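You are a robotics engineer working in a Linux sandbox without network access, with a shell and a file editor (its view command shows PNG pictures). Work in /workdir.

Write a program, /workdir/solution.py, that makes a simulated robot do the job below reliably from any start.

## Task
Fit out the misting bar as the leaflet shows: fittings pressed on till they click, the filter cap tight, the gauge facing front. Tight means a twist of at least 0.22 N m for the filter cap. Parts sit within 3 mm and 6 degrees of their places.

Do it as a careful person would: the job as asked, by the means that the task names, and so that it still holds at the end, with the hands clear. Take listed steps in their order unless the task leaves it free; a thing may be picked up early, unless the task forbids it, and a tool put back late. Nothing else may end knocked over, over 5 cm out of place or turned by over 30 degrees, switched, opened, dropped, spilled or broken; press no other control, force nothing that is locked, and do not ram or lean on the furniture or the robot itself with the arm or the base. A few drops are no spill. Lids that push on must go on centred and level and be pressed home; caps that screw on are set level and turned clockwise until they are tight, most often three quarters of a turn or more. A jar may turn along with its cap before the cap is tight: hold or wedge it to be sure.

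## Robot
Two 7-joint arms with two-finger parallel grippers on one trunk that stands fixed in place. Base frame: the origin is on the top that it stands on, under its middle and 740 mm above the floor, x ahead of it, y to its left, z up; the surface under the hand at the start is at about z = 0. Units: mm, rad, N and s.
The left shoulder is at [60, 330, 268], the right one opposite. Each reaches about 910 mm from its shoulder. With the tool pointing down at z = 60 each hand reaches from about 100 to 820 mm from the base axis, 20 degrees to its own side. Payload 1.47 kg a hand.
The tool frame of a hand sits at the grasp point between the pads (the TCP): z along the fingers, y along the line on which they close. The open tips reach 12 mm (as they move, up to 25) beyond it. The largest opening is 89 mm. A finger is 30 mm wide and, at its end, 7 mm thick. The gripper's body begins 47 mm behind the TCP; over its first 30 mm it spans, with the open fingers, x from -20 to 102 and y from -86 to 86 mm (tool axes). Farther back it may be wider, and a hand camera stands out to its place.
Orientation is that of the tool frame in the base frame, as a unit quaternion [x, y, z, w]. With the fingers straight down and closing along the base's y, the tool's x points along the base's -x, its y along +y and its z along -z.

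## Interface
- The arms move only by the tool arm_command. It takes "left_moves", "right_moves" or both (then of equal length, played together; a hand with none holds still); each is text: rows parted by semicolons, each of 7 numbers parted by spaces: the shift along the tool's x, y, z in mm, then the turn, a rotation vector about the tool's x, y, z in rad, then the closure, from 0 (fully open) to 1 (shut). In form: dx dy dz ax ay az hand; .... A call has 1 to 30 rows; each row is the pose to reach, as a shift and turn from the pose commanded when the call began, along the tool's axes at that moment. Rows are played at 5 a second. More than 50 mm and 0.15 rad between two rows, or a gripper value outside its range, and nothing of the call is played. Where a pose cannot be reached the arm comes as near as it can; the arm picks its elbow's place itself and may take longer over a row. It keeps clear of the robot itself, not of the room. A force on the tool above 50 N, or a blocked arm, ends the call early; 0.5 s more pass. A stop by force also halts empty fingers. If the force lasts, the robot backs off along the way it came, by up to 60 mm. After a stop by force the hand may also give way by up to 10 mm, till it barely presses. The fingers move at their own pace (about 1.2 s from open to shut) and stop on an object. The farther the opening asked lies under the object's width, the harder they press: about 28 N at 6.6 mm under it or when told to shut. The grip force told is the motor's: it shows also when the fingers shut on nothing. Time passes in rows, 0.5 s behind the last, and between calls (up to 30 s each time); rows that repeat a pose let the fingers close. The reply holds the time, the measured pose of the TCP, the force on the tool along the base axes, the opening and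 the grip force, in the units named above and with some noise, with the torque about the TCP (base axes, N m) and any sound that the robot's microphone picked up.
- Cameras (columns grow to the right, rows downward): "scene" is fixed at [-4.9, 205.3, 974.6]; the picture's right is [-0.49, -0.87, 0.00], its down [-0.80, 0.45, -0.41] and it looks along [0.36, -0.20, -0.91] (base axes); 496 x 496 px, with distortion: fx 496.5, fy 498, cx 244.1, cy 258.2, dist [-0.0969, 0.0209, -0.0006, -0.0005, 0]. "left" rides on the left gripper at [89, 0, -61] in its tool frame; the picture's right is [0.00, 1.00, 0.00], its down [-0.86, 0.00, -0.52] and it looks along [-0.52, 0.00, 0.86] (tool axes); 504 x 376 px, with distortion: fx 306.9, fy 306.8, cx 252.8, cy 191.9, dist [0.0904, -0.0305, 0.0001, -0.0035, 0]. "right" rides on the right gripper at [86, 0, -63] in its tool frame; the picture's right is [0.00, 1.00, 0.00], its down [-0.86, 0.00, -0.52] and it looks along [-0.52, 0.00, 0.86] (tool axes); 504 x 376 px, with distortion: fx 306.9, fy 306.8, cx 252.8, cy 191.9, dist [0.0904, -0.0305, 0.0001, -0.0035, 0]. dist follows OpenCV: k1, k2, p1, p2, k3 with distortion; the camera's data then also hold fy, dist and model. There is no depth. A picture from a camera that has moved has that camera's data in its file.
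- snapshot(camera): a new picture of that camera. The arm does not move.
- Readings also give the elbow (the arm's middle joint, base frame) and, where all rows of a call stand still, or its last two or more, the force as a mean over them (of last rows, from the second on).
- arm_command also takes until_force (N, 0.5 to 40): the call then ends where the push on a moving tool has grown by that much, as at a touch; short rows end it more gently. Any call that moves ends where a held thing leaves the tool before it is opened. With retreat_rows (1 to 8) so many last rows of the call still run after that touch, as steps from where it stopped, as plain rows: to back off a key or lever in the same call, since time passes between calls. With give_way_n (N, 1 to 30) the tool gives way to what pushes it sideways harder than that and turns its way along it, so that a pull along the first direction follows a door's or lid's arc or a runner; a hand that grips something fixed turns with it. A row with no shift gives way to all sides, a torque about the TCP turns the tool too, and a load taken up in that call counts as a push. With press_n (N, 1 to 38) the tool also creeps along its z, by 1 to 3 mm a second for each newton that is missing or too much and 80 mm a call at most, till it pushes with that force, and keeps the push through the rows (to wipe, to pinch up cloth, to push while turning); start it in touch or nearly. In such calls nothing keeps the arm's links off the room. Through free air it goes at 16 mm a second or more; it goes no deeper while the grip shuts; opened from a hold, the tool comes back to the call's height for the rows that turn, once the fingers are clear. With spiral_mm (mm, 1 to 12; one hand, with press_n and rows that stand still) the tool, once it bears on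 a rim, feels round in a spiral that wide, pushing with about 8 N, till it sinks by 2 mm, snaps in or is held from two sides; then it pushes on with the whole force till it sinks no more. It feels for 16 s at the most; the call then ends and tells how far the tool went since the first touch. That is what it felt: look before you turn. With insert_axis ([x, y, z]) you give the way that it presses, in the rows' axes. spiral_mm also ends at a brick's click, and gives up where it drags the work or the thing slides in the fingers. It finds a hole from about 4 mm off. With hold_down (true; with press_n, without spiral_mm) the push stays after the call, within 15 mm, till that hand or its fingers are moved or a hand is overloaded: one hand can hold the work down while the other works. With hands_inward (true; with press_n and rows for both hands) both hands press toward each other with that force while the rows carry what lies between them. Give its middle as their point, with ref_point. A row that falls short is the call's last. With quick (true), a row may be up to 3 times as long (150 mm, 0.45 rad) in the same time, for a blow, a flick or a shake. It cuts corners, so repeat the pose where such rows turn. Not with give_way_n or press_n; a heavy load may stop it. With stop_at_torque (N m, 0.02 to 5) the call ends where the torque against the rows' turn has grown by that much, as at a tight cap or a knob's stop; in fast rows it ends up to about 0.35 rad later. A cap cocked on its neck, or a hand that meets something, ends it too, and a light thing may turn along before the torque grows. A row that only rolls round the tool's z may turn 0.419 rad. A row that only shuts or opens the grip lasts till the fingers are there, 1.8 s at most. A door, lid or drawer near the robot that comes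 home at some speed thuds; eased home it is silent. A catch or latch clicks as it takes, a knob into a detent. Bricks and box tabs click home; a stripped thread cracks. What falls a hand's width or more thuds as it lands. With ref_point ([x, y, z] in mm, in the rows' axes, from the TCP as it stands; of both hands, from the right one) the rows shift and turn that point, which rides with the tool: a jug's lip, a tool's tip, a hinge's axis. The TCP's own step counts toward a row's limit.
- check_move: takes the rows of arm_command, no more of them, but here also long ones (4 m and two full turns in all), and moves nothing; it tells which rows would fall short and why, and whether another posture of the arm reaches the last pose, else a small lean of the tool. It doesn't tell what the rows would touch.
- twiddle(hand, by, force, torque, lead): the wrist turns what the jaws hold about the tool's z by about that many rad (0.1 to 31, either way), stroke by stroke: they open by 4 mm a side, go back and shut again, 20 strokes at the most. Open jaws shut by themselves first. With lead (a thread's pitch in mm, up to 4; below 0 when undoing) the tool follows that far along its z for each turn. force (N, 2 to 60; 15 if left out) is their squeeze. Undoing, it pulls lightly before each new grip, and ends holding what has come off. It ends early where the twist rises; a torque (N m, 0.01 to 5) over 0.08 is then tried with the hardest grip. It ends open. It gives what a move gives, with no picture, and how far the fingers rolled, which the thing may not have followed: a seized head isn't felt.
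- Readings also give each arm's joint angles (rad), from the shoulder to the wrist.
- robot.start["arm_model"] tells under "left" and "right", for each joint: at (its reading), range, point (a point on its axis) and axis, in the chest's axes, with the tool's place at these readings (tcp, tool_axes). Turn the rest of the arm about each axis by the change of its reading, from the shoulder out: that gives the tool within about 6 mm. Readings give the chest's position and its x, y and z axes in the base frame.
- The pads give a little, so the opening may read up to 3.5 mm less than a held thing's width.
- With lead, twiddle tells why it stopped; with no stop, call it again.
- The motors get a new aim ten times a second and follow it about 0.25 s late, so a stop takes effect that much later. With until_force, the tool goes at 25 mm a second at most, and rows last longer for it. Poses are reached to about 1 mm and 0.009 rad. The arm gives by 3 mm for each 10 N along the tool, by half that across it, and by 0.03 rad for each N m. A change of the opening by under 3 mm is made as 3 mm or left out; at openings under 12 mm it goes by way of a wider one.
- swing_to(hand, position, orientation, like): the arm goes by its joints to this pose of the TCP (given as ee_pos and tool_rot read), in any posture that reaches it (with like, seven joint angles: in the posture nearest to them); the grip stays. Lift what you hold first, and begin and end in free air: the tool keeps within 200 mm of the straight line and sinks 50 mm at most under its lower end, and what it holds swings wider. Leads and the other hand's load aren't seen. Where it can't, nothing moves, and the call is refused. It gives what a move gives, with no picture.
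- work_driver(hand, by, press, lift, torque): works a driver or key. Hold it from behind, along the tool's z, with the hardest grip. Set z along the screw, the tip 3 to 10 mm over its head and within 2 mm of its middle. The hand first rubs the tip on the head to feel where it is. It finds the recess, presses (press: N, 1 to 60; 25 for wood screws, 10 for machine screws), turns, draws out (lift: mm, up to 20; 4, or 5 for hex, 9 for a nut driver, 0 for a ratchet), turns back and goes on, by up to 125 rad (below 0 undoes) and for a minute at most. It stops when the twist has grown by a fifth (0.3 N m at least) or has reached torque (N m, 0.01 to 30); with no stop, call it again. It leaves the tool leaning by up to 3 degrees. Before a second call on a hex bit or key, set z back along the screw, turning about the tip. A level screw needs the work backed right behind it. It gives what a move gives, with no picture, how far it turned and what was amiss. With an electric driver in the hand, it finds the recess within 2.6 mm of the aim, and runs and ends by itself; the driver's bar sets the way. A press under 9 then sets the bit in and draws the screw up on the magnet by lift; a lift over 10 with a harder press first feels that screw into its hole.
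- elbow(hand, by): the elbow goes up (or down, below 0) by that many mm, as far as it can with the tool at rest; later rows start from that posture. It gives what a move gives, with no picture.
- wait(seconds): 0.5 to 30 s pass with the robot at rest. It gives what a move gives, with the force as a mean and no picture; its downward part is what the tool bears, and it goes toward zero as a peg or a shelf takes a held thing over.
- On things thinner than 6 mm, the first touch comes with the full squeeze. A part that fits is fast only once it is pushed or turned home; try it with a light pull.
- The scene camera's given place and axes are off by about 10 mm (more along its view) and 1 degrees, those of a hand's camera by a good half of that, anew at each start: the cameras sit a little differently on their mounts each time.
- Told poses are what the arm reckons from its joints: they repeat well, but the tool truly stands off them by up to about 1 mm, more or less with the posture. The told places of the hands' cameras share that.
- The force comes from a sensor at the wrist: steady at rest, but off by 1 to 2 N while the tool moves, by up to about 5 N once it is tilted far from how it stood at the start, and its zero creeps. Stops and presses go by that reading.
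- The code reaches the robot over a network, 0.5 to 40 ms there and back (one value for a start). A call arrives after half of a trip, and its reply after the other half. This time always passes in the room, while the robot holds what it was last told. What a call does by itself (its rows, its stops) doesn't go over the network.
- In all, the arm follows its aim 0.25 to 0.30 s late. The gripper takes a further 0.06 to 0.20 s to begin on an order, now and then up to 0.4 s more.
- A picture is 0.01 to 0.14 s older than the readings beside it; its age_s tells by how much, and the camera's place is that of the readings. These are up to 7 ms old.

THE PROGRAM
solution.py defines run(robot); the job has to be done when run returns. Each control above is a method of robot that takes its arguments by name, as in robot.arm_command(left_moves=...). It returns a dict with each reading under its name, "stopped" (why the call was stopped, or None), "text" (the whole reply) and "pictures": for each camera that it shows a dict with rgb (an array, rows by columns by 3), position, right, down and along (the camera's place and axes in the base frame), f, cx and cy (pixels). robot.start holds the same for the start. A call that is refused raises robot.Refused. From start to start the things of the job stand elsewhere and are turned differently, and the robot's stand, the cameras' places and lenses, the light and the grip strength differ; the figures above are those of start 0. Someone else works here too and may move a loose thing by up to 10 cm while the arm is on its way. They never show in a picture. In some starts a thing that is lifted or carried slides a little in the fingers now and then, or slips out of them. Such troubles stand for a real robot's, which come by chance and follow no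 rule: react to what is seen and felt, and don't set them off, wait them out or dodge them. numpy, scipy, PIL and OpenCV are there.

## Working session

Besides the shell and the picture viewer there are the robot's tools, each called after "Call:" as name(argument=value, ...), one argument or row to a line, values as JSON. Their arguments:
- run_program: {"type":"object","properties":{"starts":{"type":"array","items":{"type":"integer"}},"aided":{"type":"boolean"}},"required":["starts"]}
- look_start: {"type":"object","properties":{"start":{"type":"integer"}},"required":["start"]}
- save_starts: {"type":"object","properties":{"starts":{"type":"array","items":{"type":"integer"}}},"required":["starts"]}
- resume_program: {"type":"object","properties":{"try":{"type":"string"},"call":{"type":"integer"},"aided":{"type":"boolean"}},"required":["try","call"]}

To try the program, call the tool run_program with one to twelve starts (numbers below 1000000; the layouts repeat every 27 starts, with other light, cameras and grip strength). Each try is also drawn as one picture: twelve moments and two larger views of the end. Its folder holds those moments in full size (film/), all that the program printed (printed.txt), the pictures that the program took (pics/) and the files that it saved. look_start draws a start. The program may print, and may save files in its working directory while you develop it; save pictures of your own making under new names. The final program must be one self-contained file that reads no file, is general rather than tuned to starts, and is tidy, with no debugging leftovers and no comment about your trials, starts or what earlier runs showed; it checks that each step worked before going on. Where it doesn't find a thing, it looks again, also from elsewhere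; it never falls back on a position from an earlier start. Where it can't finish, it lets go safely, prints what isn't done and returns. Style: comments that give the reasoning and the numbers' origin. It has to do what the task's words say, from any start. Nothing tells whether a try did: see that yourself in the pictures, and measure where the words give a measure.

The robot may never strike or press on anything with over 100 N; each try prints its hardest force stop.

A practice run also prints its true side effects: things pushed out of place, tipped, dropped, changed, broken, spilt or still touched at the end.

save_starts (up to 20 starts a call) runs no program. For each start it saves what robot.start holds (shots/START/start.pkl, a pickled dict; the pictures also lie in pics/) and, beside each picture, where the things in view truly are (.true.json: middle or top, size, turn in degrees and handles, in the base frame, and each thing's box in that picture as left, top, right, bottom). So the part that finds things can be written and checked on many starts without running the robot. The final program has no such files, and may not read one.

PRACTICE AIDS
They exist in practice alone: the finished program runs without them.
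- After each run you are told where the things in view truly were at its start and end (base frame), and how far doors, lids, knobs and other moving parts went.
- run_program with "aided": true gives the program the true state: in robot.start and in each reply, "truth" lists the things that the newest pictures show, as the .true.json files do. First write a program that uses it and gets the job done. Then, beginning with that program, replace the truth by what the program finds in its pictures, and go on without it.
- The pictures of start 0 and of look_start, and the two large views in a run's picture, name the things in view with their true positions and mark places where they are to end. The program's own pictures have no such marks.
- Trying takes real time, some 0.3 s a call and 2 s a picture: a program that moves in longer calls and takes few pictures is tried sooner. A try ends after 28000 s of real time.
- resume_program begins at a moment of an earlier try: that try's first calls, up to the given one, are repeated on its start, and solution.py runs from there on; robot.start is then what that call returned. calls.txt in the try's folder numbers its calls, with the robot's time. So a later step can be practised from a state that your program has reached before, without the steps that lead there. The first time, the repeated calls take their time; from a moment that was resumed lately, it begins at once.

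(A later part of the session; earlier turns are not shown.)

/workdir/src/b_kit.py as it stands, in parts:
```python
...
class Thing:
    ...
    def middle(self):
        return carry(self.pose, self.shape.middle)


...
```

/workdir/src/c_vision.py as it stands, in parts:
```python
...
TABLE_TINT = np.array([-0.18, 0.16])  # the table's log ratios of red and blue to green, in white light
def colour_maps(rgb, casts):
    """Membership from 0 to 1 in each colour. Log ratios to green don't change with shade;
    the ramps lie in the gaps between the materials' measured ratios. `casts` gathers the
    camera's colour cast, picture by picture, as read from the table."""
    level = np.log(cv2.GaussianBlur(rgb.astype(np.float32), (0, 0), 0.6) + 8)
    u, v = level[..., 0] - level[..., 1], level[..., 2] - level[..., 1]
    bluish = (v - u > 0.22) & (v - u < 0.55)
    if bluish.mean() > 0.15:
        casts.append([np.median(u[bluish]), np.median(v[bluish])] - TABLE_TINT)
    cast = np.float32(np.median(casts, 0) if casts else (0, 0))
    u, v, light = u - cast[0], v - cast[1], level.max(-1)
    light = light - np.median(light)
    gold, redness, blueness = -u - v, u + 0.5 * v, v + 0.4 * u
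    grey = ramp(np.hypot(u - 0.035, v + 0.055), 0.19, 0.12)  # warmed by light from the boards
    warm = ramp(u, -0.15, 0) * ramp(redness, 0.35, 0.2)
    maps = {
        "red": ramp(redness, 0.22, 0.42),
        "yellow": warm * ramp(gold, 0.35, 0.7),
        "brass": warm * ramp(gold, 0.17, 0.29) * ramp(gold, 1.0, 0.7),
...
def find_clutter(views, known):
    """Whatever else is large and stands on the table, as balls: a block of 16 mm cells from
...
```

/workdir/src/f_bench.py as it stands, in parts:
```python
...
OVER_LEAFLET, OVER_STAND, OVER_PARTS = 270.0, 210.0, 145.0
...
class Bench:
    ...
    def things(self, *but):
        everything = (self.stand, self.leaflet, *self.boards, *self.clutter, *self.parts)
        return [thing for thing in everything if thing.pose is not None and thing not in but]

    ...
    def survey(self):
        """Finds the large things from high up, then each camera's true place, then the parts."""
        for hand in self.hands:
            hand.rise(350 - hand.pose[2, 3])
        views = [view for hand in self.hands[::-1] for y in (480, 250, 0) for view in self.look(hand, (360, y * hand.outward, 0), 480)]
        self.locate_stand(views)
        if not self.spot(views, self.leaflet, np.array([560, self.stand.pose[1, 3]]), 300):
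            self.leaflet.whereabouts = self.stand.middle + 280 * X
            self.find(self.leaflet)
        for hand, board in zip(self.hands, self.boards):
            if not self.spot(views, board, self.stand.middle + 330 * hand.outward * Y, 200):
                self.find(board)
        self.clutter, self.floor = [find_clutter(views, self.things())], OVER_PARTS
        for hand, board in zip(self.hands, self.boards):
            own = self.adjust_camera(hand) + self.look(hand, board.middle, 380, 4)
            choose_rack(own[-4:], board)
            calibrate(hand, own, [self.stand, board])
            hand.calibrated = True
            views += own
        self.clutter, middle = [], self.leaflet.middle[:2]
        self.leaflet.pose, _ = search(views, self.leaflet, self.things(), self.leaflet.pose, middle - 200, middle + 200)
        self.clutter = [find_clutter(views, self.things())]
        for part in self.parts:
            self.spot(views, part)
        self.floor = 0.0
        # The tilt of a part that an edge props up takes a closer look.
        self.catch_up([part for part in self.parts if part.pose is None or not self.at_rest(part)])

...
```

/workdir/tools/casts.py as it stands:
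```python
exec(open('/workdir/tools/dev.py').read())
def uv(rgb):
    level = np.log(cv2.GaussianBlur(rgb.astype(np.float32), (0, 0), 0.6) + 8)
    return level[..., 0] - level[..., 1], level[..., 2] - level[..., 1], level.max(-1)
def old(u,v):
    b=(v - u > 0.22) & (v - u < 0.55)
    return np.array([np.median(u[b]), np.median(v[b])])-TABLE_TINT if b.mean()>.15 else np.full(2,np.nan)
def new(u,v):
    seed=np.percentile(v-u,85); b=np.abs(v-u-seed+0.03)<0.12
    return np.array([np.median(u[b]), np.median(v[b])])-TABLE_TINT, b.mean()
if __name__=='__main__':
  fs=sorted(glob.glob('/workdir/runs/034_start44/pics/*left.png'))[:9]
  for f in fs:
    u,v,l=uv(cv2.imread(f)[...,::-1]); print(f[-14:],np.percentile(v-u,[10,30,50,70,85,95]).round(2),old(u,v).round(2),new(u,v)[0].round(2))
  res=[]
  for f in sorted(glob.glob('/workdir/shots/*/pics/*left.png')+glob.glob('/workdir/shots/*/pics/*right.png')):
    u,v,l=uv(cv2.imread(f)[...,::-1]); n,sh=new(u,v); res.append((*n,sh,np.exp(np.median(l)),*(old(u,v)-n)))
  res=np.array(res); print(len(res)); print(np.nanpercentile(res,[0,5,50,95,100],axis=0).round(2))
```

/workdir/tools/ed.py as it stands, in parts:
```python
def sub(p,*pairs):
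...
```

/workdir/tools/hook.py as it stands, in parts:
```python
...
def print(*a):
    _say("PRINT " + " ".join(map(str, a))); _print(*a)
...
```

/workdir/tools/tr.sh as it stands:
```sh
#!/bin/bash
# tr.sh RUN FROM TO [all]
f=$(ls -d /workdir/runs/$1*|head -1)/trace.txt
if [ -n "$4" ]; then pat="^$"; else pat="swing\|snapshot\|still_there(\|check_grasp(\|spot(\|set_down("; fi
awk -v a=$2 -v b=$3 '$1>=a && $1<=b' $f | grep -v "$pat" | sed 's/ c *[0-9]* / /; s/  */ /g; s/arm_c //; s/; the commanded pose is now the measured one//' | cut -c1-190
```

```bash
cd /workdir && cat src/e_hand.py; cat tools/state.py
```

```text
# --------------------------------------------------------------------------------------
# Moving a hand.
# --------------------------------------------------------------------------------------


BERTH = 20.0  # the room that is kept on the way through free air
LOOKING_DOWN = leaning_tools(circle(12), np.array([0, 17, 34]) * DEG, circle(6))
LOOKING_ACROSS = leaning_tools(circle(18), np.array([25, 37, 50]) * DEG, circle(12))


def told_camera(picture):
    axes = np.column_stack([picture["right"], picture["down"], picture["along"]])
    return pose(picture["position"], Rotation.from_matrix(axes).as_matrix())


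class Hand:
    """One arm with its gripper and camera. `link.reply` holds the newest readings."""

    def __init__(self, side, link):
        self.side, self.link, self.robot = side, link, link.robot
        start = link.reply
        chest = pose(start["chest position"], np.transpose(start["chest axes"]))
        self.chain = Chain(link.robot.start["arm_model"][side], chest)
        self.outward = np.sign(self.chain.shoulder[1])
        self.commanded, self.opening = self.pose, WIDEST  # what was last asked for
        self.trail = []  # the postures that it has swung from since it left its rest
        self.part, self.grasp = None, None  # what it holds, and that part's pose in the tool frame
        self.taken, self.hold, self.origin = None, None, None  # what it last went for, how, and from where
        self.aim, self.mishaps = self.pose, []  # the pose it last made for, and those that failed
        self.mount = inverse(self.pose) @ told_camera(start["pictures"][side])
        self.correction = pose()  # from the camera's told place to its true one
        self.calibrated, self.casts = False, []

    def reading(self, name):
        return np.array(self.link.reply[f"{self.side}_{name}"], float)

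    @property
    def pose(self):
        return pose(self.reading("ee_pos"), Rotation.from_quat(self.reading("tool_rot")).as_matrix())

    @property
    def joints(self):
        return self.reading("joint angles")

    @property
    def gap(self):
        return float(self.reading("finger_gap"))

    @property
    def force(self):
        return self.reading("contact_force")

    @property
    def torque(self):
        """About the vertical."""
        return self.reading("wrist_torque")[2]

    @property
    def foot_height(self):
        """The height of the lowest point of what it holds."""
        return np.inf if self.part is None else carry(self.pose @ self.grasp, self.part.shape.corners)[:, 2].min()

    def order(self, control, **arguments):
        """Calls a control and returns why it stopped, unless what was held has gone."""
        stopped = self.link.call(control, **arguments)["stopped"]
        if self.part is not None and self.opening == 0 and self.gap < min(self.hold.width - 5, 8):
            part, self.part = self.part, None
            part.whereabouts = self.pose[:3, 3]
            raise Slipped(f"the {part.name} slipped out")
        return stopped

    def play(self, steps, **options):
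        """Plays rows of shifts and turns along the tool's axes; returns why they stopped."""
        closure = np.clip(1 - self.opening / WIDEST, 0, 1)
        rows = ";".join(" ".join(f"{v:.4f}" for v in (*step, closure)) for step in steps)
        stopped = self.order("arm_command", **{f"{self.side}_moves": rows}, **options)
        self.commanded = self.pose if stopped or "ref_point" in options else self.commanded @ twist(steps[-1])
        return stopped

    def rows_to(self, target, stride):
        """Rows count from the commanded pose. Where the hand has not followed that as closely
        as it does in free air, they are reckoned from where it is."""
        lag = step_of(inverse(self.commanded) @ self.pose)
        step = step_of(inverse(self.commanded if length(lag[:3]) < 1.5 and length(lag[3:]) < 0.015 else self.pose) @ target)
        count = int(np.clip(np.ceil(max(length(step[:3]) / stride, length(step[3:]) / 0.12)), 1, 30))
        return np.outer(np.arange(1, count + 1) / count, step)

    def glide(self, target, stride=40.0):
        """A straight move through free air."""
        stopped = self.play(self.rows_to(target, stride))
        if stopped or length(self.pose[:3, 3] - target[:3, 3]) > 5:
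            raise Setback(f"the {self.side} hand did not get there: {stopped or 'out of reach'}")

    def feel(self, target, force, stride=3.0):
        """A slow straight move that ends at a touch; returns whether there was one."""
        return bool(self.play(self.rows_to(target, stride), until_force=force))

    def shift(self, by, rows=1, **options):
        """A step along the base axes from the commanded pose, for use under load."""
        step = np.r_[self.pose[:3, :3].T @ by, 0, 0, 0]
        return self.play(np.outer(np.arange(1, rows + 1) / rows, step), **options)

    def roll(self, by, sink=0.0, pace=0.12, **options):
        """Turns the hand about its own axis, by `pace` rad a row, while it advances along it."""
        rows = int(abs(by) / pace) + 1
        return self.play(np.outer(np.arange(1, rows + 1) / rows, [0, 0, sink, 0, 0, by]), **options)

    def swivel(self, by, pivot, **options):
        """Turns the hand about the vertical through a pivot."""
        rows = int(abs(by) / 0.12) + 1
        return self.play(np.outer(np.arange(1, rows + 1) / rows, np.r_[0, 0, 0, by * self.pose[2, :3]]),
                         ref_point=carry(inverse(self.pose), pivot).tolist(), **options)

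    def grip(self, opening):
        if abs(opening - self.opening) > 0.5:
            self.opening = opening
            self.play(np.zeros((1, 6)))

    def lower(self, target, force=6.0):
        """A straight move toward things, slow enough to stop at one that was not seen."""
        if self.feel(target, force, 25.0) or length(self.pose[:3, 3] - target[:3, 3]) > 5:
            raise Setback(f"something is in the {self.side} hand's way")

    def rise(self, height):
        """Straight up by that much, or as far as the arm goes with ease. The way up from a
        thing, which was planned for, is gone in any case."""
        easy = self.chain.tool_at(self.chain.perch(self.joints, height))[2, 3] - self.chain.tool_at(self.joints)[2, 3]
        height = max(easy, min(height, HOVER - 20))
        if height > 5 and self.play(self.rows_to(raised(self.pose, height), 40)):
            raise Setback(f"the {self.side} hand was stopped on its way up")

    def relax(self):
        """Takes back the arm's push: the pose that it has given way to becomes the one asked for."""
        self.play([step_of(inverse(self.commanded) @ self.pose)])

    def room(self, tools, space):
        """The room round the hand and what it holds."""
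        room = space.round_hand(tools, self.gap)
        return room if self.part is None else np.minimum(room, space.round_balls(moved_balls(tools @ self.grasp, self.part.shape.balls)))

    def clear_swings(self, way, space, berth=BERTH):
        """Whether there is room for swinging through these postures."""
        stretches = zip([self.joints, *way], way)
        joints = np.vstack([np.linspace(start, stop, 3 + int(np.abs(stop - start).max() / 0.1)) for start, stop in stretches])
        tools = self.chain.forward(joints)[0]
        # The two ends are what they are, but with the distance from them the room has to grow.
        growth = 0.1 * length(tools[:, None, :3, 3] - tools[[0, -1], :3, 3]) - 4
        rooms = (np.minimum(self.room(tools, kind), self.chain.room(joints, kind)) for kind in space.kinds())
        return all(np.all(room >= np.minimum(berth, (room[[0, -1]] + growth).min(1))) for room in rooms)

    def legs(self, start, stop):
        """The stops that a swing needs, since the robot keeps within 200 mm of the straight
        line and sinks 50 mm at most."""
        places = self.chain.forward(np.linspace(start, stop, 21))[0][:, :3, 3]
        line = places[-1] - places[0]
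        share = np.clip((places - places[0]) @ line / max(line @ line, 1e-6), 0, 1)
        if length(places - places[0] - np.outer(share, line)).max() < 160 and places[:, 2].min() > places[[0, -1], 2].min() - 35:
            return [stop]
        return self.legs(start, (start + stop) / 2) + self.legs((start + stop) / 2, stop)

    def tucked(self, joints):
        """A high, elbow-up posture, fingers down, that faces the same way as the one given."""
        wrist = self.chain.forward(joints[None])[1][0, 5] - self.chain.shoulder
        return np.array([self.chain.axes[0, 2] * heading(wrist), -0.5, 0, 1.95, 0, np.pi - 1.45, joints[6]])

    def ways_round(self, goal, space):
        """Postures to go by: none, then ever higher ones, then chance ones near those."""
        first, last = self.tucked(self.joints), self.tucked(goal)
        between = (first + last) / 2
        yield from [[], [(2 * between + self.joints + goal) / 4], [between], [first], [last], [first, last]]
        for _ in range(60):
            vias = [first, last] + RANDOM.uniform(0, 0.6, (2, 1)) * [self.joints - first, goal - last] + RANDOM.normal(0, 0.25, (2, 7))
            tools = self.chain.forward(vias)[0]
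            if np.isfinite(self.chain.strain(vias)).all() and tools[:, 2, 3].min() > 200 and self.room(tools, space).min() > BERTH:
                yield list(vias)

    def travel(self, goal, space):
        """Swings to a posture; returns whether there was a way that the robot accepts."""
        refusals = 0
        for way in self.ways_round(goal, space):
            if refusals < 5 and self.clear_swings([*way, goal], space):
                try:
                    for stretch in zip([self.joints, *way], [*way, goal]):
                        for joints in self.legs(*stretch):
                            self.swing(joints)
                    return True
                except self.robot.Refused:
                    refusals += 1
        return False

    def swing(self, joints):
        if np.abs(joints - self.joints).max() < 0.01:
            return
        tool, start = self.chain.tool_at(joints), self.joints
        try:
            stopped = self.order("swing_to", hand=self.side, position=tool[:3, 3].tolist(), like=joints.tolist(),
                                 orientation=Rotation.from_matrix(tool[:3, :3]).as_quat().tolist())
            self.commanded = self.pose if stopped else tool
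        except self.robot.Refused:
            if self.part is None:
                raise
            stopped = self.steer(joints)
        self.trail.append(start)
        if stopped:
            raise Setback(f"the {self.side} hand's swing was stopped: {stopped}")

    def steer(self, joints):
        """With a load the robot refuses some swings that are clear. Plain rows then take the
        tool along the same path, in batches that turn it by well under half a turn."""
        tools = self.chain.forward(np.linspace(self.joints, joints, 200))[0]
        steps = step_of(inverse(tools[:-1]) @ tools[1:])
        progress = np.cumsum(np.maximum(length(steps[:, :3]) / 30, length(steps[:, 3:]) / 0.09))
        tools = tools[[*np.flatnonzero(np.diff(progress // 1)) + 1, -1]]
        for first in range(0, len(tools), 15):
            batch = tools[first:first + 15]
            stopped = self.play(step_of(inverse(self.commanded) @ batch))
            if stopped or length(self.pose[:3, 3] - batch[-1, :3, 3]) > 10:
                return stopped or "out of reach"

    def step_back(self, space):
        """Undoes the last swing, which needs less room than a new way; returns whether that could be done."""
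        if not self.trail or not self.clear_swings(self.trail[-1:], space, 4):
            return False
        self.swing(self.trail[-1])
        del self.trail[-2:]
        return True

    def viewpoints(self, tools, target, distances, space, dislike):
        """The best postures, with the tool in one of these orientations, from which the camera
        sees a point; `dislike` rates lines of sight."""
        # The target is put 9 degrees off the picture's middle, on the side away from the fingers.
        sights = (tools @ self.mount)[:, :3, :3] @ unit([0, -0.16, 1])
        which, distance = grid(range(len(tools)), distances)
        tools, cost = tools[which], dislike(sights)[which] + distance / 100
        tools[:, :3, 3] = target - sights[which] * distance[:, None] - tools[:, :3, :3] @ self.mount[:3, 3]
        good = np.flatnonzero(np.isfinite(cost))
        good = good[self.room(tools[good], space) >= BERTH]
        joints, strain = self.chain.postures(tools[good], space)
        cost = cost[good] + strain + 0.25 * np.abs(joints - self.joints).max(1)
        return [joints[k] for k in np.argsort(cost)[:5] if np.isfinite(cost[k])]

    def as_obstacle(self, joints):
        """Balls round the arm in a posture and round what it holds."""
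        load = moved_balls(self.chain.tool_at(joints) @ self.grasp, self.part.shape.balls) if self.part else NO_BALLS
        return np.vstack([self.chain.arm_balls(joints), load])

    def rest_posture(self):
        """Curled up and turned to the back, which leaves the other arm most room."""
        return np.array([self.chain.axes[0, 2] * self.outward * 155 * DEG, -0.1, 0, 1.85, 0, 2.1, self.joints[6]])

    def distrust(self, tools):
        """A cost for poses like those in which things went wrong before."""
        cost = np.zeros(len(tools))
        for failed in self.mishaps:
            change = step_of(inverse(failed) @ tools)
            cost += 4 * np.exp(-(length(change[:, :3]) / 50) ** 2 - (length(change[:, 3:]) / (25 * DEG)) ** 2)
        return cost


class Link:
    """Passes calls to the robot and keeps the newest readings and sounds."""

    def __init__(self, robot):
        self.robot, self.reply, self.sounds = robot, robot.start, []

    def call(self, name, **arguments):
        self.reply = getattr(self.robot, name)(**arguments)
        if self.reply.get("heard"):
            self.sounds.append(str(self.reply["heard"]))
        return self.reply
"""exec this. R=Run(dir): R.bench(call) = Fitter in the state of the last snapshot at/before call; R.view(n) = snapshot number n."""
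exec(open('/workdir/tools/replay.py').read())
class Run:
    def __init__(s,run):
        run=run if run.startswith('/') else (glob.glob(f'/workdir/data/*/{run}')+glob.glob(f'/workdir/runs/{run}'))[0]
        s.dir=run; s.start,s.log=pickle.load(open(run+'/log.pkl','rb')); s.states=pickle.load(open(run+'/states.pkl','rb')) if os.path.exists(run+'/states.pkl') else {}
        fs=sorted((f for f in glob.glob(run+'/pics/*.png') if not os.path.basename(f).startswith('000_')),key=lambda f:int(os.path.basename(f).split('_')[0]))
        s.snaps=[i for i,l in enumerate(s.log) if l[0]=='snapshot']
        for i,f in zip(s.snaps,fs): s.log[i][2]['file']=f
        class RB:
            class Refused(Exception): pass
            start=s.start
        s.b=Fitter(RB())
        s.base=s.b.stand.shape; s.allparts=list(s.b.parts)
    def reading(s,call):
        for name,k,r in s.log[:call][::-1]:
            if name not in('snapshot','check_move') and not isinstance(r,str): return r
        return s.start
    def bench(s,call=None,part=None,holds=False):
        b=s.b
        if part: st=s.states[part]; call=st['call']
        else: st=s.log[max(i for i in s.snaps if i<call)][2]['state']
        b.link.reply=s.reading(call); P={p.name:p for p in s.allparts}
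        shape=s.base
        for n,m in st['done'].items(): shape=shape.joined(P[n].shape,m)
        b.stand.reshape(shape); b.parts=[p for p in s.allparts if p.name not in st['done']]
        for t in (b.stand,b.leaflet,*b.parts): t.pose=st['poses'][t.name]
        for p in b.parts:
            p.mounted=st['mounted'][p.name]
            if holds and not p.holds: p.holds=holds_on(p)
        for t,(f,l) in zip(b.boards,st['boards']): t.shape,t.pose=board_shape(l),f
        if s.states:
            c=Thing("clutter", Shape([drum("none", -2, -1, 1)], next(iter(s.states.values()))['clutter']), []); c.pose=pose(); b.clutter=[c]
        b.floor=st['floor']
        for h in b.hands:
            h.correction=st['corr'][h.side]; h.calibrated=True; h.casts=[st['casts'][h.side]]*50 if st['casts'][h.side] is not None else []; h.opening=st['opening'][h.side]; h.part=None; h.commanded=h.pose
            if h.side==st['hand']:
                b.hand=h
                if st['held']: h.part,h.grasp,h.hold=P[st['held'][0]],st['held'][1],Hold(*st['held'][2])
        s.P=P
        return b
    def view(s,n):
        i=s.snaps[n-1]; b=s.bench(i+1); side=s.log[i][1]['camera']; h=b.hands[side=='right']
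        v=View(with_rgb(s.log[i][2])['pictures'][side],h,b.hand); v.truth={t['name']:t for t in s.log[i][2].get('truth',[])}
        return v
```

```bash
cd /workdir && cat src/d_space.py
```

```text
# --------------------------------------------------------------------------------------
# Keeping clear. A light thing is pushed away without any force stop, so every pose and
# path is checked against a model of the hand and of everything that was seen.
# --------------------------------------------------------------------------------------

WIDEST = 88.8
PAD_HALF, PAD_LENGTH = 15.0, 37.0


def tip_reach(gap):
    """How far the fingertips stand beyond the TCP: they swing on an arc (found by touch)."""
    return np.interp(gap, [0, 20, 40, 60, WIDEST], [25.2, 26.1, 25.2, 22.1, 13.1])


def fingertip(gap):
    """The middle of the inner edge of the fingertip on the tool's +y side."""
    gap = np.asarray(gap, float)
    return np.stack([0 * gap, gap / 2, tip_reach(gap)], -1)


# A finger's pad, its backing, its link and its knuckle, as (low, high) from that edge.
FINGER_BOXES = np.array([((-15.5, 0, -PAD_LENGTH), (15.5, 6.5, 0)), ((-8.5, 0, -41), (8.5, 13, -7)),
                         ((-15, 1, -53), (15, 32, -39)), ((-16, 1, -92), (16, 51, -51))])


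def finger_corners(gap):
    """The corners of both fingers' boxes in the tool frame: (..., box, corner, 3)."""
    one = np.array([box_corners(*box) for box in FINGER_BOXES]) + fingertip(gap)[..., None, None, :]
    return np.concatenate([one, one * [1, -1, 1]], -3)


# Palm, body, the block at its back, camera, camera stalk and wrist, each 3 mm over size.
BODY_BOXES = np.array([((-25, -55, -78), (34, 55, -42)), ((-40, -55, -153), (40, 55, -72)),
                       ((-61, -18, -121), (-30, 18, -75)), ((69, -16, -100), (113, 16, -59)),
                       ((33, -16, -128), (92, 16, -88)), ((-42, -53, -200), (42, 53, -150))], float)
BODY_CORNERS = np.vstack([box_corners(*box) for box in BODY_BOXES])
HAND_BALLS = np.array(rod((0, 0, -150), (0, 0, -90), 64) + rod((0, -62, -45), (0, 62, -45), 36) + rod((0, -35, 0), (0, 35, 0), 28)
                      + rod((50, 0, -105), (92, 0, -80), 30))  # the same more roughly, for the other arm
HAND_BOX = np.array([(-61, -96, -200), (113, 96, 27)], float)


def hand_corners(gap):
    return np.concatenate([finger_corners(gap), BODY_CORNERS.reshape(-1, 8, 3)])


WRIST = (0, 0, -247)  # where the last two joints' axes pass each other, in the tool frame

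# The arms' own columns with the berth that the robot keeps round them (probed with check_move:
# it bulges above the foot), and the mast between them: its foot, the plate on that, and its rod.
COLUMNS = np.array([(60., 330, 0), (60, -330, 0)])
COLUMN_BALLS = np.array([(0, 0, 0, 65), (0, 0, 62, 86), *rod(125 * UP, 290 * UP, 73)])
ROBOT_BALLS = np.vstack([*moved_balls(pose(COLUMNS), COLUMN_BALLS), rod((0, 0, 0), (0, 0, 45), 50), rod((0, 13, 95), (63, 13, 95), 15),
                         rod((0, -13, 95), (63, -13, 95), 15), rod((0, 0, 100), (-150, 0, 700), 30)])
NO_BALLS = np.zeros((0, 4))
HOVER = 70.0  # the way down to a thing that is planned for


def backed(tools, height):
    """The tool's pose that far up on its way to or from a thing. The way is straight up, but
    beside a column's foot it first slants outward, along the pads, to get round the bulge."""
    away = (tools[..., :3, 3] - COLUMNS[(tools[..., 1, 3] < 0).astype(int)]) * [1, 1, 0]
    slant = 0.45 * min(height, 30) * ((length(away) < 140) & (tools[..., 2, 3] < 45))
    across = tools[..., :3, 1]
    away = unit(away) - across * dot(unit(away), across)[..., None]
    return pose(away * slant[..., None]) @ raised(tools, height)


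def room_between(sets, others):
    """The room between each set of balls (sets, balls, 4) and some other balls."""
    room = np.full(len(sets), np.inf)
    for k in range(sets.shape[1] if len(others) else 0):
        centres = sets[:, k, :3]
        square = dot(centres, centres)[:, None] - 2 * centres @ others[:, :3].T + dot(others[:, :3], others[:, :3])
        room = np.minimum(room, (np.sqrt(np.abs(square)) - others[:, 3]).min(-1) - sets[:, k, 3])
    return room


class Space:
    """The obstacles of the moment, in the base frame. The other arm gets 20 mm of padding,
    without which the robot refuses to pass it."""

    def __init__(self, things, balls=ROBOT_BALLS, floor=0.0, arm=NO_BALLS):
        things = [t for t in things if t.pose is not None]
        self.things, self.fixed, self.floor, self.arm = things, balls, floor, arm
        self.balls = np.vstack([balls, arm + [0, 0, 0, 20]] + [moved_balls(t.pose, t.shape.balls) for t in things])
        self.slabs = [(inverse(t.pose @ frame), low, high) for t in things for frame, low, high in t.shape.slabs]

    def kinds(self):
        """The floor, the things and the robot, each as a space of its own."""
        return Space([], NO_BALLS, self.floor), Space(self.things, NO_BALLS, -np.inf), Space([], self.fixed, -np.inf, self.arm)

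    def from_flats(self, points):
        """Distance from points to the table and the slabs."""
        room = points[..., 2] - self.floor
        for into, low, high in self.slabs:
            room = np.minimum(room, box_distance(carry(into, points), low, high))
        return room

    def ground(self, points):
        """The height of the table, board, rack or plate under each point. Their outermost
        3 mm don't count, or a part that lies against one would seem to lie on it."""
        height = np.zeros(points.shape[:-1])
        for into, low, high in self.slabs:
            if into[2, 2] > 0.99 and high[2] <= RACK_TOP:
                flat = carry(into, points)[..., :2]
                height = np.maximum(height, high[2] * ((flat > low[:2] + 3) & (flat < high[:2] - 3)).all(-1))
        return height

    def from_balls(self, balls):
        return room_between(balls, self.balls)

    def round_balls(self, balls):
        """The room left round each set of balls."""
        return np.minimum((self.from_flats(balls[..., :3]) - balls[..., 3]).min(-1), self.from_balls(balls))

    def round_points(self, points):
        return self.round_balls(np.insert(points, 3, 0, axis=1)[:, None])

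    def covered(self, points):
        """Whether some obstacle stands on the table right under each point."""
        return self.from_balls(np.insert(points * [1, 1, 0] + 8 * UP, 3, 0, axis=1)[:, None]) < -1

    def under_hand(self, tools, gap):
        """The room between the hand, at each tool pose, and the table and the slabs."""
        fingers = finger_corners(np.broadcast_to(gap, len(tools))).reshape(len(tools), 64, 3)
        return np.minimum(*(self.from_flats(carry(tools, corners)).min(-1) for corners in (fingers, BODY_CORNERS)))

    def beside_hand(self, tools, gap, enough=30.0):
        """The room between the hand and the obstacles' balls, counted up to `enough`."""
        room, places = np.full(len(tools), float(enough)), tools[:, :3, 3]
        extent = places.min(0, initial=np.inf), places.max(0, initial=-np.inf)
        balls = self.balls[box_distance(self.balls[:, :3], *extent) - self.balls[:, 3] < 215 + enough]  # the hand's length
        points = carry(inverse(tools), balls[:, :3])
        tool, ball = np.nonzero(box_distance(points, *HAND_BOX) - balls[:, 3] < enough)
        points = points[tool, ball]
        points[:, 1] = np.abs(points[:, 1])
        from_tip = points - fingertip(np.broadcast_to(gap, len(tools))[tool])
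        gaps = [box_distance(points, *box) for box in BODY_BOXES] + [box_distance(from_tip, *box) for box in FINGER_BOXES]
        np.minimum.at(room, tool, np.min(gaps, 0) - balls[ball, 3])
        return room

    def round_hand(self, tools, gap):
        return np.minimum(self.under_hand(tools, gap), self.beside_hand(tools, gap))


SWIVELS = [0, -0.5, 0.5, -1, 1]  # the third joint's angles that are tried


class Chain:
    """An arm's kinematics, from the joint axes that the robot tells at the start."""

    def __init__(self, model, chest):
        self.at = np.array(model["at"])
        self.low, self.high = np.array(model["range"]).T
        self.points = carry(chest, model["point"] + [model["tcp"]])
        self.axes = unit(np.array(model["axis"]) @ chest[:3, :3].T)
        self.tool = chest[:3, :3] @ Rotation.from_matrix(np.transpose(model["tool_axes"])).as_matrix()
        self.shoulder = self.points[0]
        self.crosses = np.array([np.cross(np.eye(3), axis) for axis in self.axes])

    def forward(self, joints):
        """Tool poses, and the points and axes of the joints, for a stack of postures."""
        change = (joints - self.at)[..., None, None]
        turns = np.eye(3) + np.sin(change) * self.crosses + (1 - np.cos(change)) * (self.crosses @ self.crosses)
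        axes, place = np.eye(3), np.tile(self.shoulder, (len(joints), 1))
        places, lines = [], []
        for j in range(7):
            axes = axes @ turns[:, j]
            places.append(place)
            lines.append(axes @ self.axes[j])
            place = place + axes @ (self.points[j + 1] - self.points[j])
        return pose(place, axes @ self.tool), np.stack(places, 1), np.stack(lines, 1)

    def solve(self, tools, joints):
        """Damped Newton steps to the tool poses. The third joint keeps the elbow's swivel."""
        joints, error = joints.copy(), np.ones(len(joints))
        live = np.arange(len(joints))
        for _ in range(30):
            reached, places, lines = self.forward(joints[live])
            swing = Rotation.from_matrix(tools[live, :3, :3] @ np.swapaxes(reached[:, :3, :3], 1, 2)).as_rotvec()
            miss = np.hstack([(tools[live, :3, 3] - reached[:, :3, 3]) / 300, swing])  # 300 mm count as 1 rad
            error[live] = np.abs(miss).max(1)
            rates = np.concatenate([np.cross(lines, reached[:, None, :3, 3] - places) / 300, lines], 2)
            rates[:, 2] = 0
            step = (rates @ np.linalg.solve(np.swapaxes(rates, 1, 2) @ rates + 1e-3 * np.eye(6), miss[..., None]))[..., 0]
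            joints[live] += step / np.maximum(1, 2 * np.abs(step).max(1, keepdims=True))
            live = live[error[live] > 3e-4]
            if not len(live):
                break
        joints[:, ::2] = (joints[:, ::2] + np.pi) % (2 * np.pi) - np.pi
        return joints, error < 2e-3

    def strain(self, joints):
        """How awkward postures are: near a limit, folded, stretched or with a straight wrist.
        The wrist never bends backward, as the robot won't swing a load through that change."""
        spare, wrist = np.minimum(joints - self.low, self.high - joints), joints[:, 5]
        cost = (0.6 * np.abs(joints[:, 2]) + 5 * np.maximum(0.45 - spare, 0).sum(1)
                + 5 * np.maximum(0.6 - wrist, 0) + 3 * np.maximum(np.abs(joints[:, 3] - 1.85) - 0.85, 0))
        return np.where((spare.min(1) < 0.08) | (wrist < 0.3) | (joints[:, 3] < 0.65), np.inf, cost)

    def link_balls(self, joints):
        """Balls round the elbow, the forearm and the wrist."""
        tools, places, _ = self.forward(joints)
        elbow, wrist, flange = places[:, 3], places[:, 5], places[:, 6]
        centres = [elbow + (wrist - elbow) * share for share in np.linspace(0, 1, 6)]
        centres += [flange, carry(tools, (0, 0, -200)), carry(tools, (0, 0, -250))]
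        radii = np.broadcast_to([[75.], [70], [65], [65], [65], [65], [48], [48], [58]], (len(joints), 9, 1))
        return np.concatenate([np.stack(centres, 1), radii], 2)

    def upper_balls(self, joints):
        """Balls round the shoulder's housing, which stands out to the inner side, and round the
        upper arm, which rises from there."""
        _, places, lines = self.forward(joints)
        housing = self.shoulder + 78 * lines[:, 1] * self.axes[0, 2]
        knee = housing + 0.3 * (places[:, 2] - self.shoulder)
        centres = np.concatenate([np.linspace(housing, knee, 3, endpoint=False), np.linspace(knee, places[:, 2], 6)])
        return np.insert(np.swapaxes(centres, 0, 1), 3, 58, axis=2)

    def room(self, joints, space):
        """The room round the links. The upper arm has only the other arm and its own hand to fear."""
        upper, hand = self.upper_balls(joints), moved_balls(self.forward(joints)[0], HAND_BALLS)[:, :, None]
        folded = length(hand[..., :3] - upper[:, None, :, :3]) - hand[..., 3] - upper[:, None, :, 3]
        upper = np.minimum(room_between(upper, space.arm), folded.min((1, 2), initial=np.inf))
        return np.where(upper < 0, upper, space.round_balls(self.link_balls(joints)))

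    def arm_balls(self, joints):
        """The whole arm as the other one has to avoid it."""
        return np.vstack([self.upper_balls(joints[None])[0], self.link_balls(joints[None])[0], moved_balls(self.tool_at(joints), HAND_BALLS)])

    def postures(self, tools, space, rise=0.0):
        """For each tool pose the easiest posture, at the top of a rise from it, and its strain."""
        count = len(SWIVELS)
        index, swivels = grid(np.arange(len(tools)), SWIVELS)
        joints = np.zeros((len(index), 7))
        joints[:, 2], joints[:, 3], joints[:, 5] = swivels, 1.9, 1.3
        joints[:, 0] = self.axes[0, 2] * heading(carry(tools, WRIST)[index] - self.shoulder) - 0.6 * joints[:, 2]
        joints[:, 6] = step_of(inverse(self.forward(joints)[0]) @ tools[index])[:, 5] * self.roll_sense()
        cost = np.zeros(len(index))
        for height in sorted({0.0, rise}):
            live = np.flatnonzero(np.isfinite(cost))
            if not len(live):
                break
            solved, reached = self.solve(backed(tools[index[live]], height), joints[live])
            jumped = np.abs(solved - joints[live]).max(1) > 1.2
            joints[live] = solved
            cost[live] = np.where(reached & ~(jumped & (height > 0)), np.maximum(cost[live], self.strain(solved)), np.inf)
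            live = np.flatnonzero(np.isfinite(cost))
            room = self.room(joints[live], space)
            cost[live] += np.where(room > 3, np.maximum(25 - room, 0) / 30, np.inf)
        best = cost.reshape(-1, count).argmin(1) + np.arange(len(tools)) * count
        return joints[best], cost[best]

    def perch(self, joints, height):
        """The posture that a straight rise from the one given leads to, as far as it is easy."""
        tool = self.forward(joints[None])[0]
        for rise in np.linspace(0, height, 2 + int(max(height, 0) / 30))[1:] if height > 0 else ():
            solved, reached = self.solve(raised(tool, rise), joints[None])
            if not reached[0] or self.strain(solved)[0] > self.strain(joints[None])[0] + 1:
                break
            joints = solved[0]
        return joints

    def tool_at(self, joints):
        return self.forward(joints[None])[0][0]

    def roll_sense(self):
        return np.sign(self.axes[6] @ self.tool[:, 2])
```

```bash
cd /workdir && ls data/034/ data/034/034_start44/pics | head -40; cat tools/pics.py; python3 tools/pics.py data/034/034_start44 4 0.6 1 2 3 4 5 6 7 8 9 10 11 12
```

```text
data/034/:
034_start38
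034_start41
034_start44
034_start53

data/034/034_start44/pics:
000_left.json
000_left.png
000_right.json
000_right.png
000_scene.json
000_scene.png
008_right.json
008_right.png
010_right.json
010_right.png
012_right.json
012_right.png
019_left.json
019_left.png
021_left.json
021_left.png
024_left.json
024_left.png
026_left.json
026_left.png
029_left.json
029_left.png
031_left.json
031_left.png
033_left.json
033_left.png
036_left.json
036_left.png
038_left.json
038_left.png
041_left.json
041_left.png
043_left.json
"""pics.py RUNDIR cols scale n1 n2 ... (snapshot numbers) -> view/a.png"""
import sys,glob,os,cv2,numpy as np
run=sys.argv[1]; run=run if run.startswith('/') or os.path.isdir(run) else glob.glob(f'/workdir/runs/{run}*')[0]
fs=sorted((f for f in glob.glob(run+'/pics/*.png') if not os.path.basename(f).startswith('000_')),key=lambda f:int(os.path.basename(f).split('_')[0]))
cols,sc=int(sys.argv[2]),float(sys.argv[3]); ims=[]
for n in sys.argv[4:]:
    im=cv2.resize(cv2.imread(fs[int(n)-1])[::-1,::-1],None,fx=sc,fy=sc,interpolation=cv2.INTER_CUBIC); cv2.putText(im,n,(5,20),0,.6,(255,0,255),2); ims.append(im)
while len(ims)%cols: ims.append(0*ims[0])
cv2.imwrite('/workdir/view/a.png',np.vstack([np.hstack(ims[i:i+cols]) for i in range(0,len(ims),cols)]))
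```

View /workdir/view/a.png

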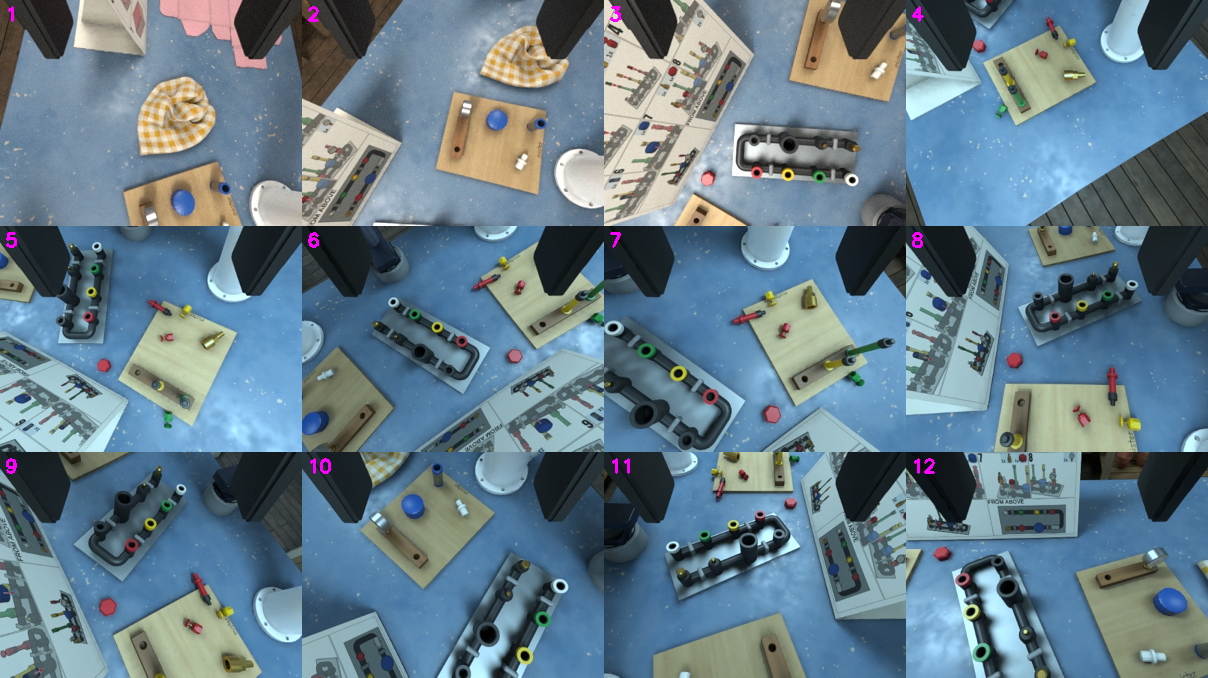

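```bash
cd /workdir && cat > tools/casts3.py <<'E'
exec(open('/workdir/tools/casts.py').read().split("if __name__")[0])
for d in sorted(glob.glob('/workdir/data/03*/0*'))+sorted(glob.glob('/workdir/runs/034*')):
    for side in ('left','right'):
        fs=sorted((f for f in glob.glob(f'{d}/pics/*{side}.png') if not os.path.basename(f).startswith('000_')),key=lambda f:int(os.path.basename(f).split('_')[0]))
        if len(fs)<3: continue
        U=[uv(cv2.imread(f)[...,::-1])[:2] for f in fs[:40]]
        N=np.array([new(*x)[0] for x in U[:12]]); O=np.array([old(*x) for x in U])
        print(d[-12:],side[0],'new',np.median(N,0).round(2),'first',(N[0]-np.median(N,0)).round(2),'worst',np.abs(N-np.median(N,0)).max().round(2),'old-new',(np.nanmedian(O,0)-np.median(N,0)).round(2))
E
python3 tools/casts3.py 2>&1 | tail -50
```

```text
/032_start16 l new [0.   0.02] first [ 0.   -0.01] worst 0.03 old-new [ 0. -0.]
/032_start16 r new [-0.02  0.  ] first [ 0.   -0.01] worst 0.01 old-new [ 0. -0.]
/032_start19 l new [ 0.01 -0.  ] first [-0.01  0.01] worst 0.01 old-new [-0.  0.]
/032_start19 r new [-0.01  0.01] first [-0.  0.] worst 0.02 old-new [-0.  0.]
/032_start22 l new [-0.07  0.03] first [-0.  0.] worst 0.02 old-new [ 0.01 -0.  ]
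/032_start22 r new [-0.05  0.02] first [-0.01 -0.  ] worst 0.02 old-new [-0.  0.]
/032_start26 l new [ 0.08 -0.08] first [ 0.01 -0.01] worst 0.02 old-new [-0.04  0.02]
/032_start26 r new [ 0.02 -0.04] first [-0.  0.] worst 0.02 old-new [-0.01  0.  ]
2/032_start5 l new [-0.04  0.01] first [-0. -0.] worst 0.01 old-new [ 0. -0.]
2/032_start5 r new [-0.01 -0.02] first [-0.  0.] worst 0.01 old-new [-0. -0.]
/033_start11 l new [-0.02  0.01] first [-0.01 -0.  ] worst 0.03 old-new [-0. -0.]
/033_start11 r new [-0.03  0.01] first [-0.01  0.  ] worst 0.02 old-new [ 0. -0.]
/033_start14 l new [-0.05  0.09] first [-0.01  0.  ] worst 0.02 old-new [ 0.01 -0.01]
/033_start14 r new [-0.06  0.09] first [ 0.   -0.01] worst 0.02 old-new [ 0.01 -0.01]
/033_start19 l new [ 0.01 -0.  ] first [-0.01  0.01] worst 0.01 old-new [-0.  0.]
/033_start19 r new [-0.01  0.01] first [-0.  0.] worst 0.02 old-new [-0.  0.]
/033_start21 l new [-0.01 -0.  ] first [ 0.   -0.01] worst 0.02 old-new [-0. -0.]
/033_start21 r new [-0.01  0.02] first [ 0. -0.] worst 0.01 old-new [ 0. -0.]
/033_start22 l new [-0.07  0.03] first [-0.  0.] worst 0.02 old-new [ 0.01 -0.  ]
/033_start22 r new [-0.05  0.02] first [-0.01 -0.  ] worst 0.02 old-new [-0. -0.]
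/033_start26 l new [ 0.08 -0.08] first [ 0.01 -0.01] worst 0.02 old-new [-0.04  0.02]
/033_start26 r new [ 0.02 -0.04] first [0. 0.] worst 0.02 old-new [-0.01  0.  ]
/034_start38 l new [-0.02 -0.05] first [-0. -0.] worst 0.01 old-new [-0.01  0.  ]
/034_start38 r new [ 0.07 -0.06] first [-0.01  0.  ] worst 0.02 old-new [-0.02  0.02]
/034_start41 l new [-0.06  0.08] first [-0.01  0.  ] worst 0.01 old-new [ 0.01 -0.01]
/034_start41 r new [-0.02  0.04] first [-0.01 -0.  ] worst 0.01 old-new [ 0. -0.]
/034_start44 l new [-0.23  0.09] first [-0.01 -0.  ] worst 0.01 old-new [ 0.17 -0.16]
/034_start44 r new [ 0.01 -0.02] first [0. 0.] worst 0.02 old-new [-0.  0.]
/034_start53 l new [ 0.05 -0.06] first [ 0.01 -0.01] worst 0.02 old-new [-0.02  0.01]
/034_start53 r new [ 0.05 -0.05] first [-0.01  0.01] worst 0.02 old-new [-0.01  0.01]
/034_start23 l new [ 0.04 -0.04] first [ 0.01 -0.01] worst 0.01 old-new [-0.01  0.01]
/034_start23 r new [ 0.03 -0.03] first [-0.    0.01] worst 0.01 old-new [-0.01  0.01]
/034_start25 l new [ 0.01 -0.03] first [ 0.01 -0.01] worst 0.01 old-new [-0.  0.]
/034_start25 r new [-0.   -0.03] first [-0.    0.01] worst 0.02 old-new [-0.  0.]
/034_start38 l new [-0.02 -0.05] first [-0. -0.] worst 0.01 old-new [-0.01  0.  ]
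/034_start38 r new [ 0.07 -0.06] first [-0.01  0.  ] worst 0.02 old-new [-0.02  0.02]
/034_start41 l new [-0.06  0.08] first [-0.01  0.  ] worst 0.01 old-new [ 0.01 -0.01]
/034_start41 r new [-0.02  0.04] first [-0.01 -0.  ] worst 0.01 old-new [ 0. -0.]
/034_start44 l new [-0.23  0.09] first [-0.01 -0.  ] worst 0.01 old-new [ 0.17 -0.16]
/034_start44 r new [ 0.01 -0.02] first [0. 0.] worst 0.02 old-new [-0.  0.]
/034_start46 l new [-0.03  0.06] first [-0.    0.01] worst 0.01 old-new [ 0. -0.]
/034_start46 r new [-0.09  0.07] first [ 0. -0.] worst 0.01 old-new [ 0.01 -0.01]
/034_start48 l new [-0.02  0.01] first [ 0.   -0.01] worst 0.02 old-new [ 0. -0.]
/034_start48 r new [-0.03  0.  ] first [ 0. -0.] worst 0.01 old-new [-0. -0.]
/034_start53 l new [ 0.05 -0.06] first [ 0.01 -0.01] worst 0.02 old-new [-0.02  0.01]
/034_start53 r new [ 0.05 -0.05] first [-0.01  0.01] worst 0.02 old-new [-0.01  0.01]
```

```bash
cd /workdir && python3 - <<'E'
exec(open('tools/ed.py').read())
sub('c_vision.py',
('''    the ramps lie in the gaps between the materials' measured ratios. `casts` gathers the
    camera's colour cast, picture by picture, as read from the table."""''',
'''    the ramps lie in the gaps between the materials' measured ratios. `casts` gathers the
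    camera's colour cast from its first pictures, which look down on the table from high up."""'''),
('''    bluish = (v - u > 0.22) & (v - u < 0.55)
    if bluish.mean() > 0.15:
        casts.append([np.median(u[bluish]), np.median(v[bluish])] - TABLE_TINT)
    cast = np.float32(np.median(casts, 0) if casts else (0, 0))
''','''    if len(casts) < 9:  # whatever the cast, the table is the bluest wide area in them
        table = np.abs(v - u + 0.03 - np.percentile(v - u, 85)) < 0.12
        casts.append([np.median(u[table]), np.median(v[table])] - TABLE_TINT)
    cast = np.float32(np.median(casts, 0))
'''))
sub('f_bench.py',
('''        self.clutter, self.floor = [find_clutter(views, self.things())], OVER_PARTS
''','''        self.boards.sort(key=lambda board: -board.middle[1])  # they look alike, and a wide search finds either
        self.clutter, self.floor = [find_clutter(views, self.things())], OVER_PARTS
'''))
E
grep -n "def make_things" -A32 src/b_kit.py; grep -n "PRINT\|fit_out(" data/034/034_start41/trace.txt | cut -c1-150
```

```text
250:def make_things():
251-    stand = Thing("stand", stand_shape(), [("green", 22, 50)])
252-    boards = [Thing("board", board_shape(rack_length), [("wood", 150, 5)]) for rack_length in RACK_LENGTHS]
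253-    leaflet = Thing("leaflet", leaflet_shape(), [("metal", 200, 60)], np.linspace(-0.5, 0.5, 7), (40, 24, 12, 8, 5, 3))  # it faces its reader
254-    parts = [Part(f"{c} riser", turned(riser_profile(c, tall)), c, 16, (15, 50)) for c, tall in RISERS.items()]
255-    parts += [Part("cap", turned(CAP), "blue", 45, (30,)), Part("tap", tap_shape(), "red", 30, (15,)),
256-              Part("coupling", turned(COUPLING), "brass", 24, (17,)),
257-              Part("gauge", gauge_shape(), "brass", 14, (15, 33), [("metal", 30, 62)]),
258-              Part("screen", turned(SCREEN), "blue", 16, (16, 50, 58))]
259-    parts += [Part(f"{c} nozzle", turned(nozzle_profile(c)), c, 18, (14,)) for c in RISERS]
260-    parts += [Part("stopper", turned(STOPPER), "white", 18, (15,))]
261-    return stand, boards, leaflet, parts
142:  95 t 169.3 c   48 fit_out(green riser)
200: 121 t 234.5 c   57   PRINT green riser: the right arm finds no way to its rest
337: 188 t 359.1 c   68 fit_out(yellow riser)
420: 230 t 448.4 c   77 fit_out(red riser)
497: 268 t 533.2 c   82 fit_out(green nozzle)
589: 323 t 627.9 c   90 fit_out(yellow nozzle)
671: 372 t 705.8 c   95 fit_out(red nozzle)
756: 428 t 801.6 c  101 fit_out(stopper)
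887: 503 t 976.9 c  245 fit_out(screen)
955: 542 t1066.2 c  251 fit_out(cap)
1098: 646 t1268.8 c  258 fit_out(coupling)
1126: 659 t1310.1 c  269   PRINT coupling: the right hand did not get there: stopped in row 5 (right hand): the held thing left the tool; the commande
1132: 660 t1310.9 c  270   PRINT coupling: the coupling slipped out
1301: 764 t1521.6 c  292 fit_out(tap)
1384: 814 t1622.6 c  296 fit_out(gauge)
1388: 814 t1622.6 c  323   PRINT gauge: the gauge can't be got hold of
1404: 821 t1659.5 c  350   PRINT gauge: the gauge can't be got hold of
1439: 841 t1712.5 c  386   PRINT gauge: the gauge can't be got hold of
1474: 861 t1770.9 c  422   PRINT gauge: the gauge can't be got hold of
1509: 881 t1825.5 c  459   PRINT gauge: the gauge can't be got hold of
1545: 902 t1889.1 c  497   PRINT gauge: the gauge can't be got hold of
1683: 988 t2072.9 c  512 PRINT The misting bar is fitted out.
```

```bash
cd /workdir && tools/tr.sh 034_start41 814 915 | grep -v "^[0-9]* t[0-9. ]* \. " | head -90; grep -n "PRINT" data/034/034_start53/trace.txt | cut -c1-150
```

```text
 814 t1622.6 . r n4 p[171.7 -28.5 234.8] f[1.8 -0.8 0.9] tz-0.03 g0.0
 814 t1622.6 fit_out -> True
 814 t1622.6 fit_out(gauge)
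 814 t1622.6 mount(gauge)
 814 t1622.6 lay_out(gauge, inf, True)
 814 t1622.6 mount XX Setback: the gauge can't be got hold of
 814 t1622.6 PRINT gauge: the gauge can't be got hold of
 814 t1622.6 recover(gauge, .)
 814 t1622.6 free_hand()
 815 t1650.1 . r n1 p[171.6 -28.1 244.9] f[1.7 -0.9 0.7] tz-0.03 g0.0
 815 t1650.1 catch_up(())
 815 t1650.1 find(gauge)
 821 t1659.5 find -> None err[-68.2 -160.7 -37.1] tilt 90.0/0 at[317 -486 10]
 821 t1659.5 mount(gauge)
 821 t1659.5 lay_out(gauge, inf, True)
 821 t1659.5 mount XX Setback: the gauge can't be got hold of
 821 t1659.5 PRINT gauge: the gauge can't be got hold of
 821 t1659.5 recover(gauge, .)
 821 t1659.5 free_hand()
 822 t1687.1 . r n1 p[338.5 -448.6 165.4] f[1.8 -0.5 0.9] tz-0.08 g0.0
 823 t1688.1 . r n2 p[338.9 -447.9 234.4] f[1.5 -0.6 0.9] tz-0.07 g0.0
 823 t1688.1 catch_up(())
 823 t1688.1 find(gauge)
 829 t1693.8 spot -> False
 835 t1701.8 spot -> True err[-67.5 -161.1 -37.0] tilt 90.0/0 at[318 -486 10]
 841 t1712.5 spot -> True err[-68.1 -160.3 -37.1] tilt 90.0/0 at[317 -485 10]
 841 t1712.5 find -> None err[-68.1 -160.3 -37.1] tilt 90.0/0 at[317 -485 10]
 841 t1712.5 mount(gauge)
 841 t1712.5 lay_out(gauge, inf, True)
 841 t1712.5 mount XX Setback: the gauge can't be got hold of
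 841 t1712.5 PRINT gauge: the gauge can't be got hold of
 841 t1712.5 recover(gauge, .)
 841 t1712.5 free_hand()
 842 t1743.3 . r n1 p[317.1 -485.6 171.9] f[2.0 -0.5 0.7] tz-0.01 g0.0
 843 t1744.3 . r n2 p[316.7 -485.6 235.4] f[2.0 -0.5 1.1] tz0.01 g0.0
 843 t1744.3 catch_up(())
 843 t1744.3 find(gauge)
 849 t1750.5 spot -> False
 855 t1759.5 spot -> True err[-67.6 -160.2 -37.0] tilt 90.0/0 at[317 -485 10]
 861 t1770.9 spot -> True err[-68.2 -159.9 -37.1] tilt 90.0/0 at[317 -485 10]
 861 t1770.9 find -> None err[-68.2 -159.9 -37.1] tilt 90.0/0 at[317 -485 10]
 861 t1770.9 mount(gauge)
 861 t1770.9 lay_out(gauge, inf, True)
 861 t1770.9 mount XX Setback: the gauge can't be got hold of
 861 t1770.9 PRINT gauge: the gauge can't be got hold of
 861 t1770.9 recover(gauge, .)
 861 t1770.9 free_hand()
 862 t1801.6 . r n1 p[316.9 -484.6 171.7] f[2.1 -0.7 1.0] tz0.01 g0.0
 863 t1802.6 . r n2 p[317.3 -484.5 235.5] f[2.4 -0.2 0.6] tz0.01 g0.0
 863 t1802.6 catch_up(())
 863 t1802.6 find(gauge)
 869 t1808.8 spot -> False
 875 t1816.7 spot -> True err[-53.2 -155.9 -31.7] tilt 95.8/0 at[332 -481 15]
 881 t1825.5 spot -> True err[-69.1 -160.4 -36.9] tilt 90.0/0 at[316 -485 10]
 881 t1825.5 find -> None err[-69.1 -160.4 -36.9] tilt 90.0/0 at[316 -485 10]
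 881 t1825.5 mount(gauge)
 881 t1825.5 lay_out(gauge, inf, True)
 881 t1825.5 mount XX Setback: the gauge can't be got hold of
 881 t1825.5 PRINT gauge: the gauge can't be got hold of
 881 t1825.5 recover(gauge, .)
 881 t1825.5 free_hand()
 882 t1856.3 . r n1 p[353.8 -520.1 170.1] f[2.8 -1.1 1.1] tz0.08 g0.0
 883 t1857.3 . r n2 p[354.4 -520.1 235.9] f[2.6 -1.4 1.2] tz0.07 g0.0
 883 t1857.3 catch_up(())
 883 t1857.3 find(gauge)
 889 t1867.0 spot -> False
 896 t1877.7 spot -> True err[-67.1 -161.3 -36.9] tilt 90.0/0 at[318 -486 10]
 902 t1889.1 spot -> True err[-67.2 -160.5 -37.0] tilt 90.0/0 at[318 -485 10]
 902 t1889.1 find -> None err[-67.2 -160.5 -37.0] tilt 90.0/0 at[318 -485 10]
 902 t1889.1 mount(gauge)
 902 t1889.1 lay_out(gauge, inf, True)
 902 t1889.1 mount XX Setback: the gauge can't be got hold of
 902 t1889.1 PRINT gauge: the gauge can't be got hold of
 902 t1889.1 recover(gauge, .)
 902 t1889.1 free_hand()
 903 t1919.8 . r n1 p[317.8 -485.9 171.5] f[2.5 -0.6 0.9] tz0.01 g0.0
 904 t1920.8 . r n2 p[317.8 -485.9 236.0] f[2.3 -0.7 1.6] tz0.00 g0.0
 904 t1920.8 catch_up(())
 904 t1920.8 find(gauge)
 910 t1926.8 spot -> False
1148: 684 t1367.1 c  201   PRINT gauge: the gauge can't be got hold of
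1315: 791 t1584.8 c  225 PRINT The misting bar is fitted out.
```

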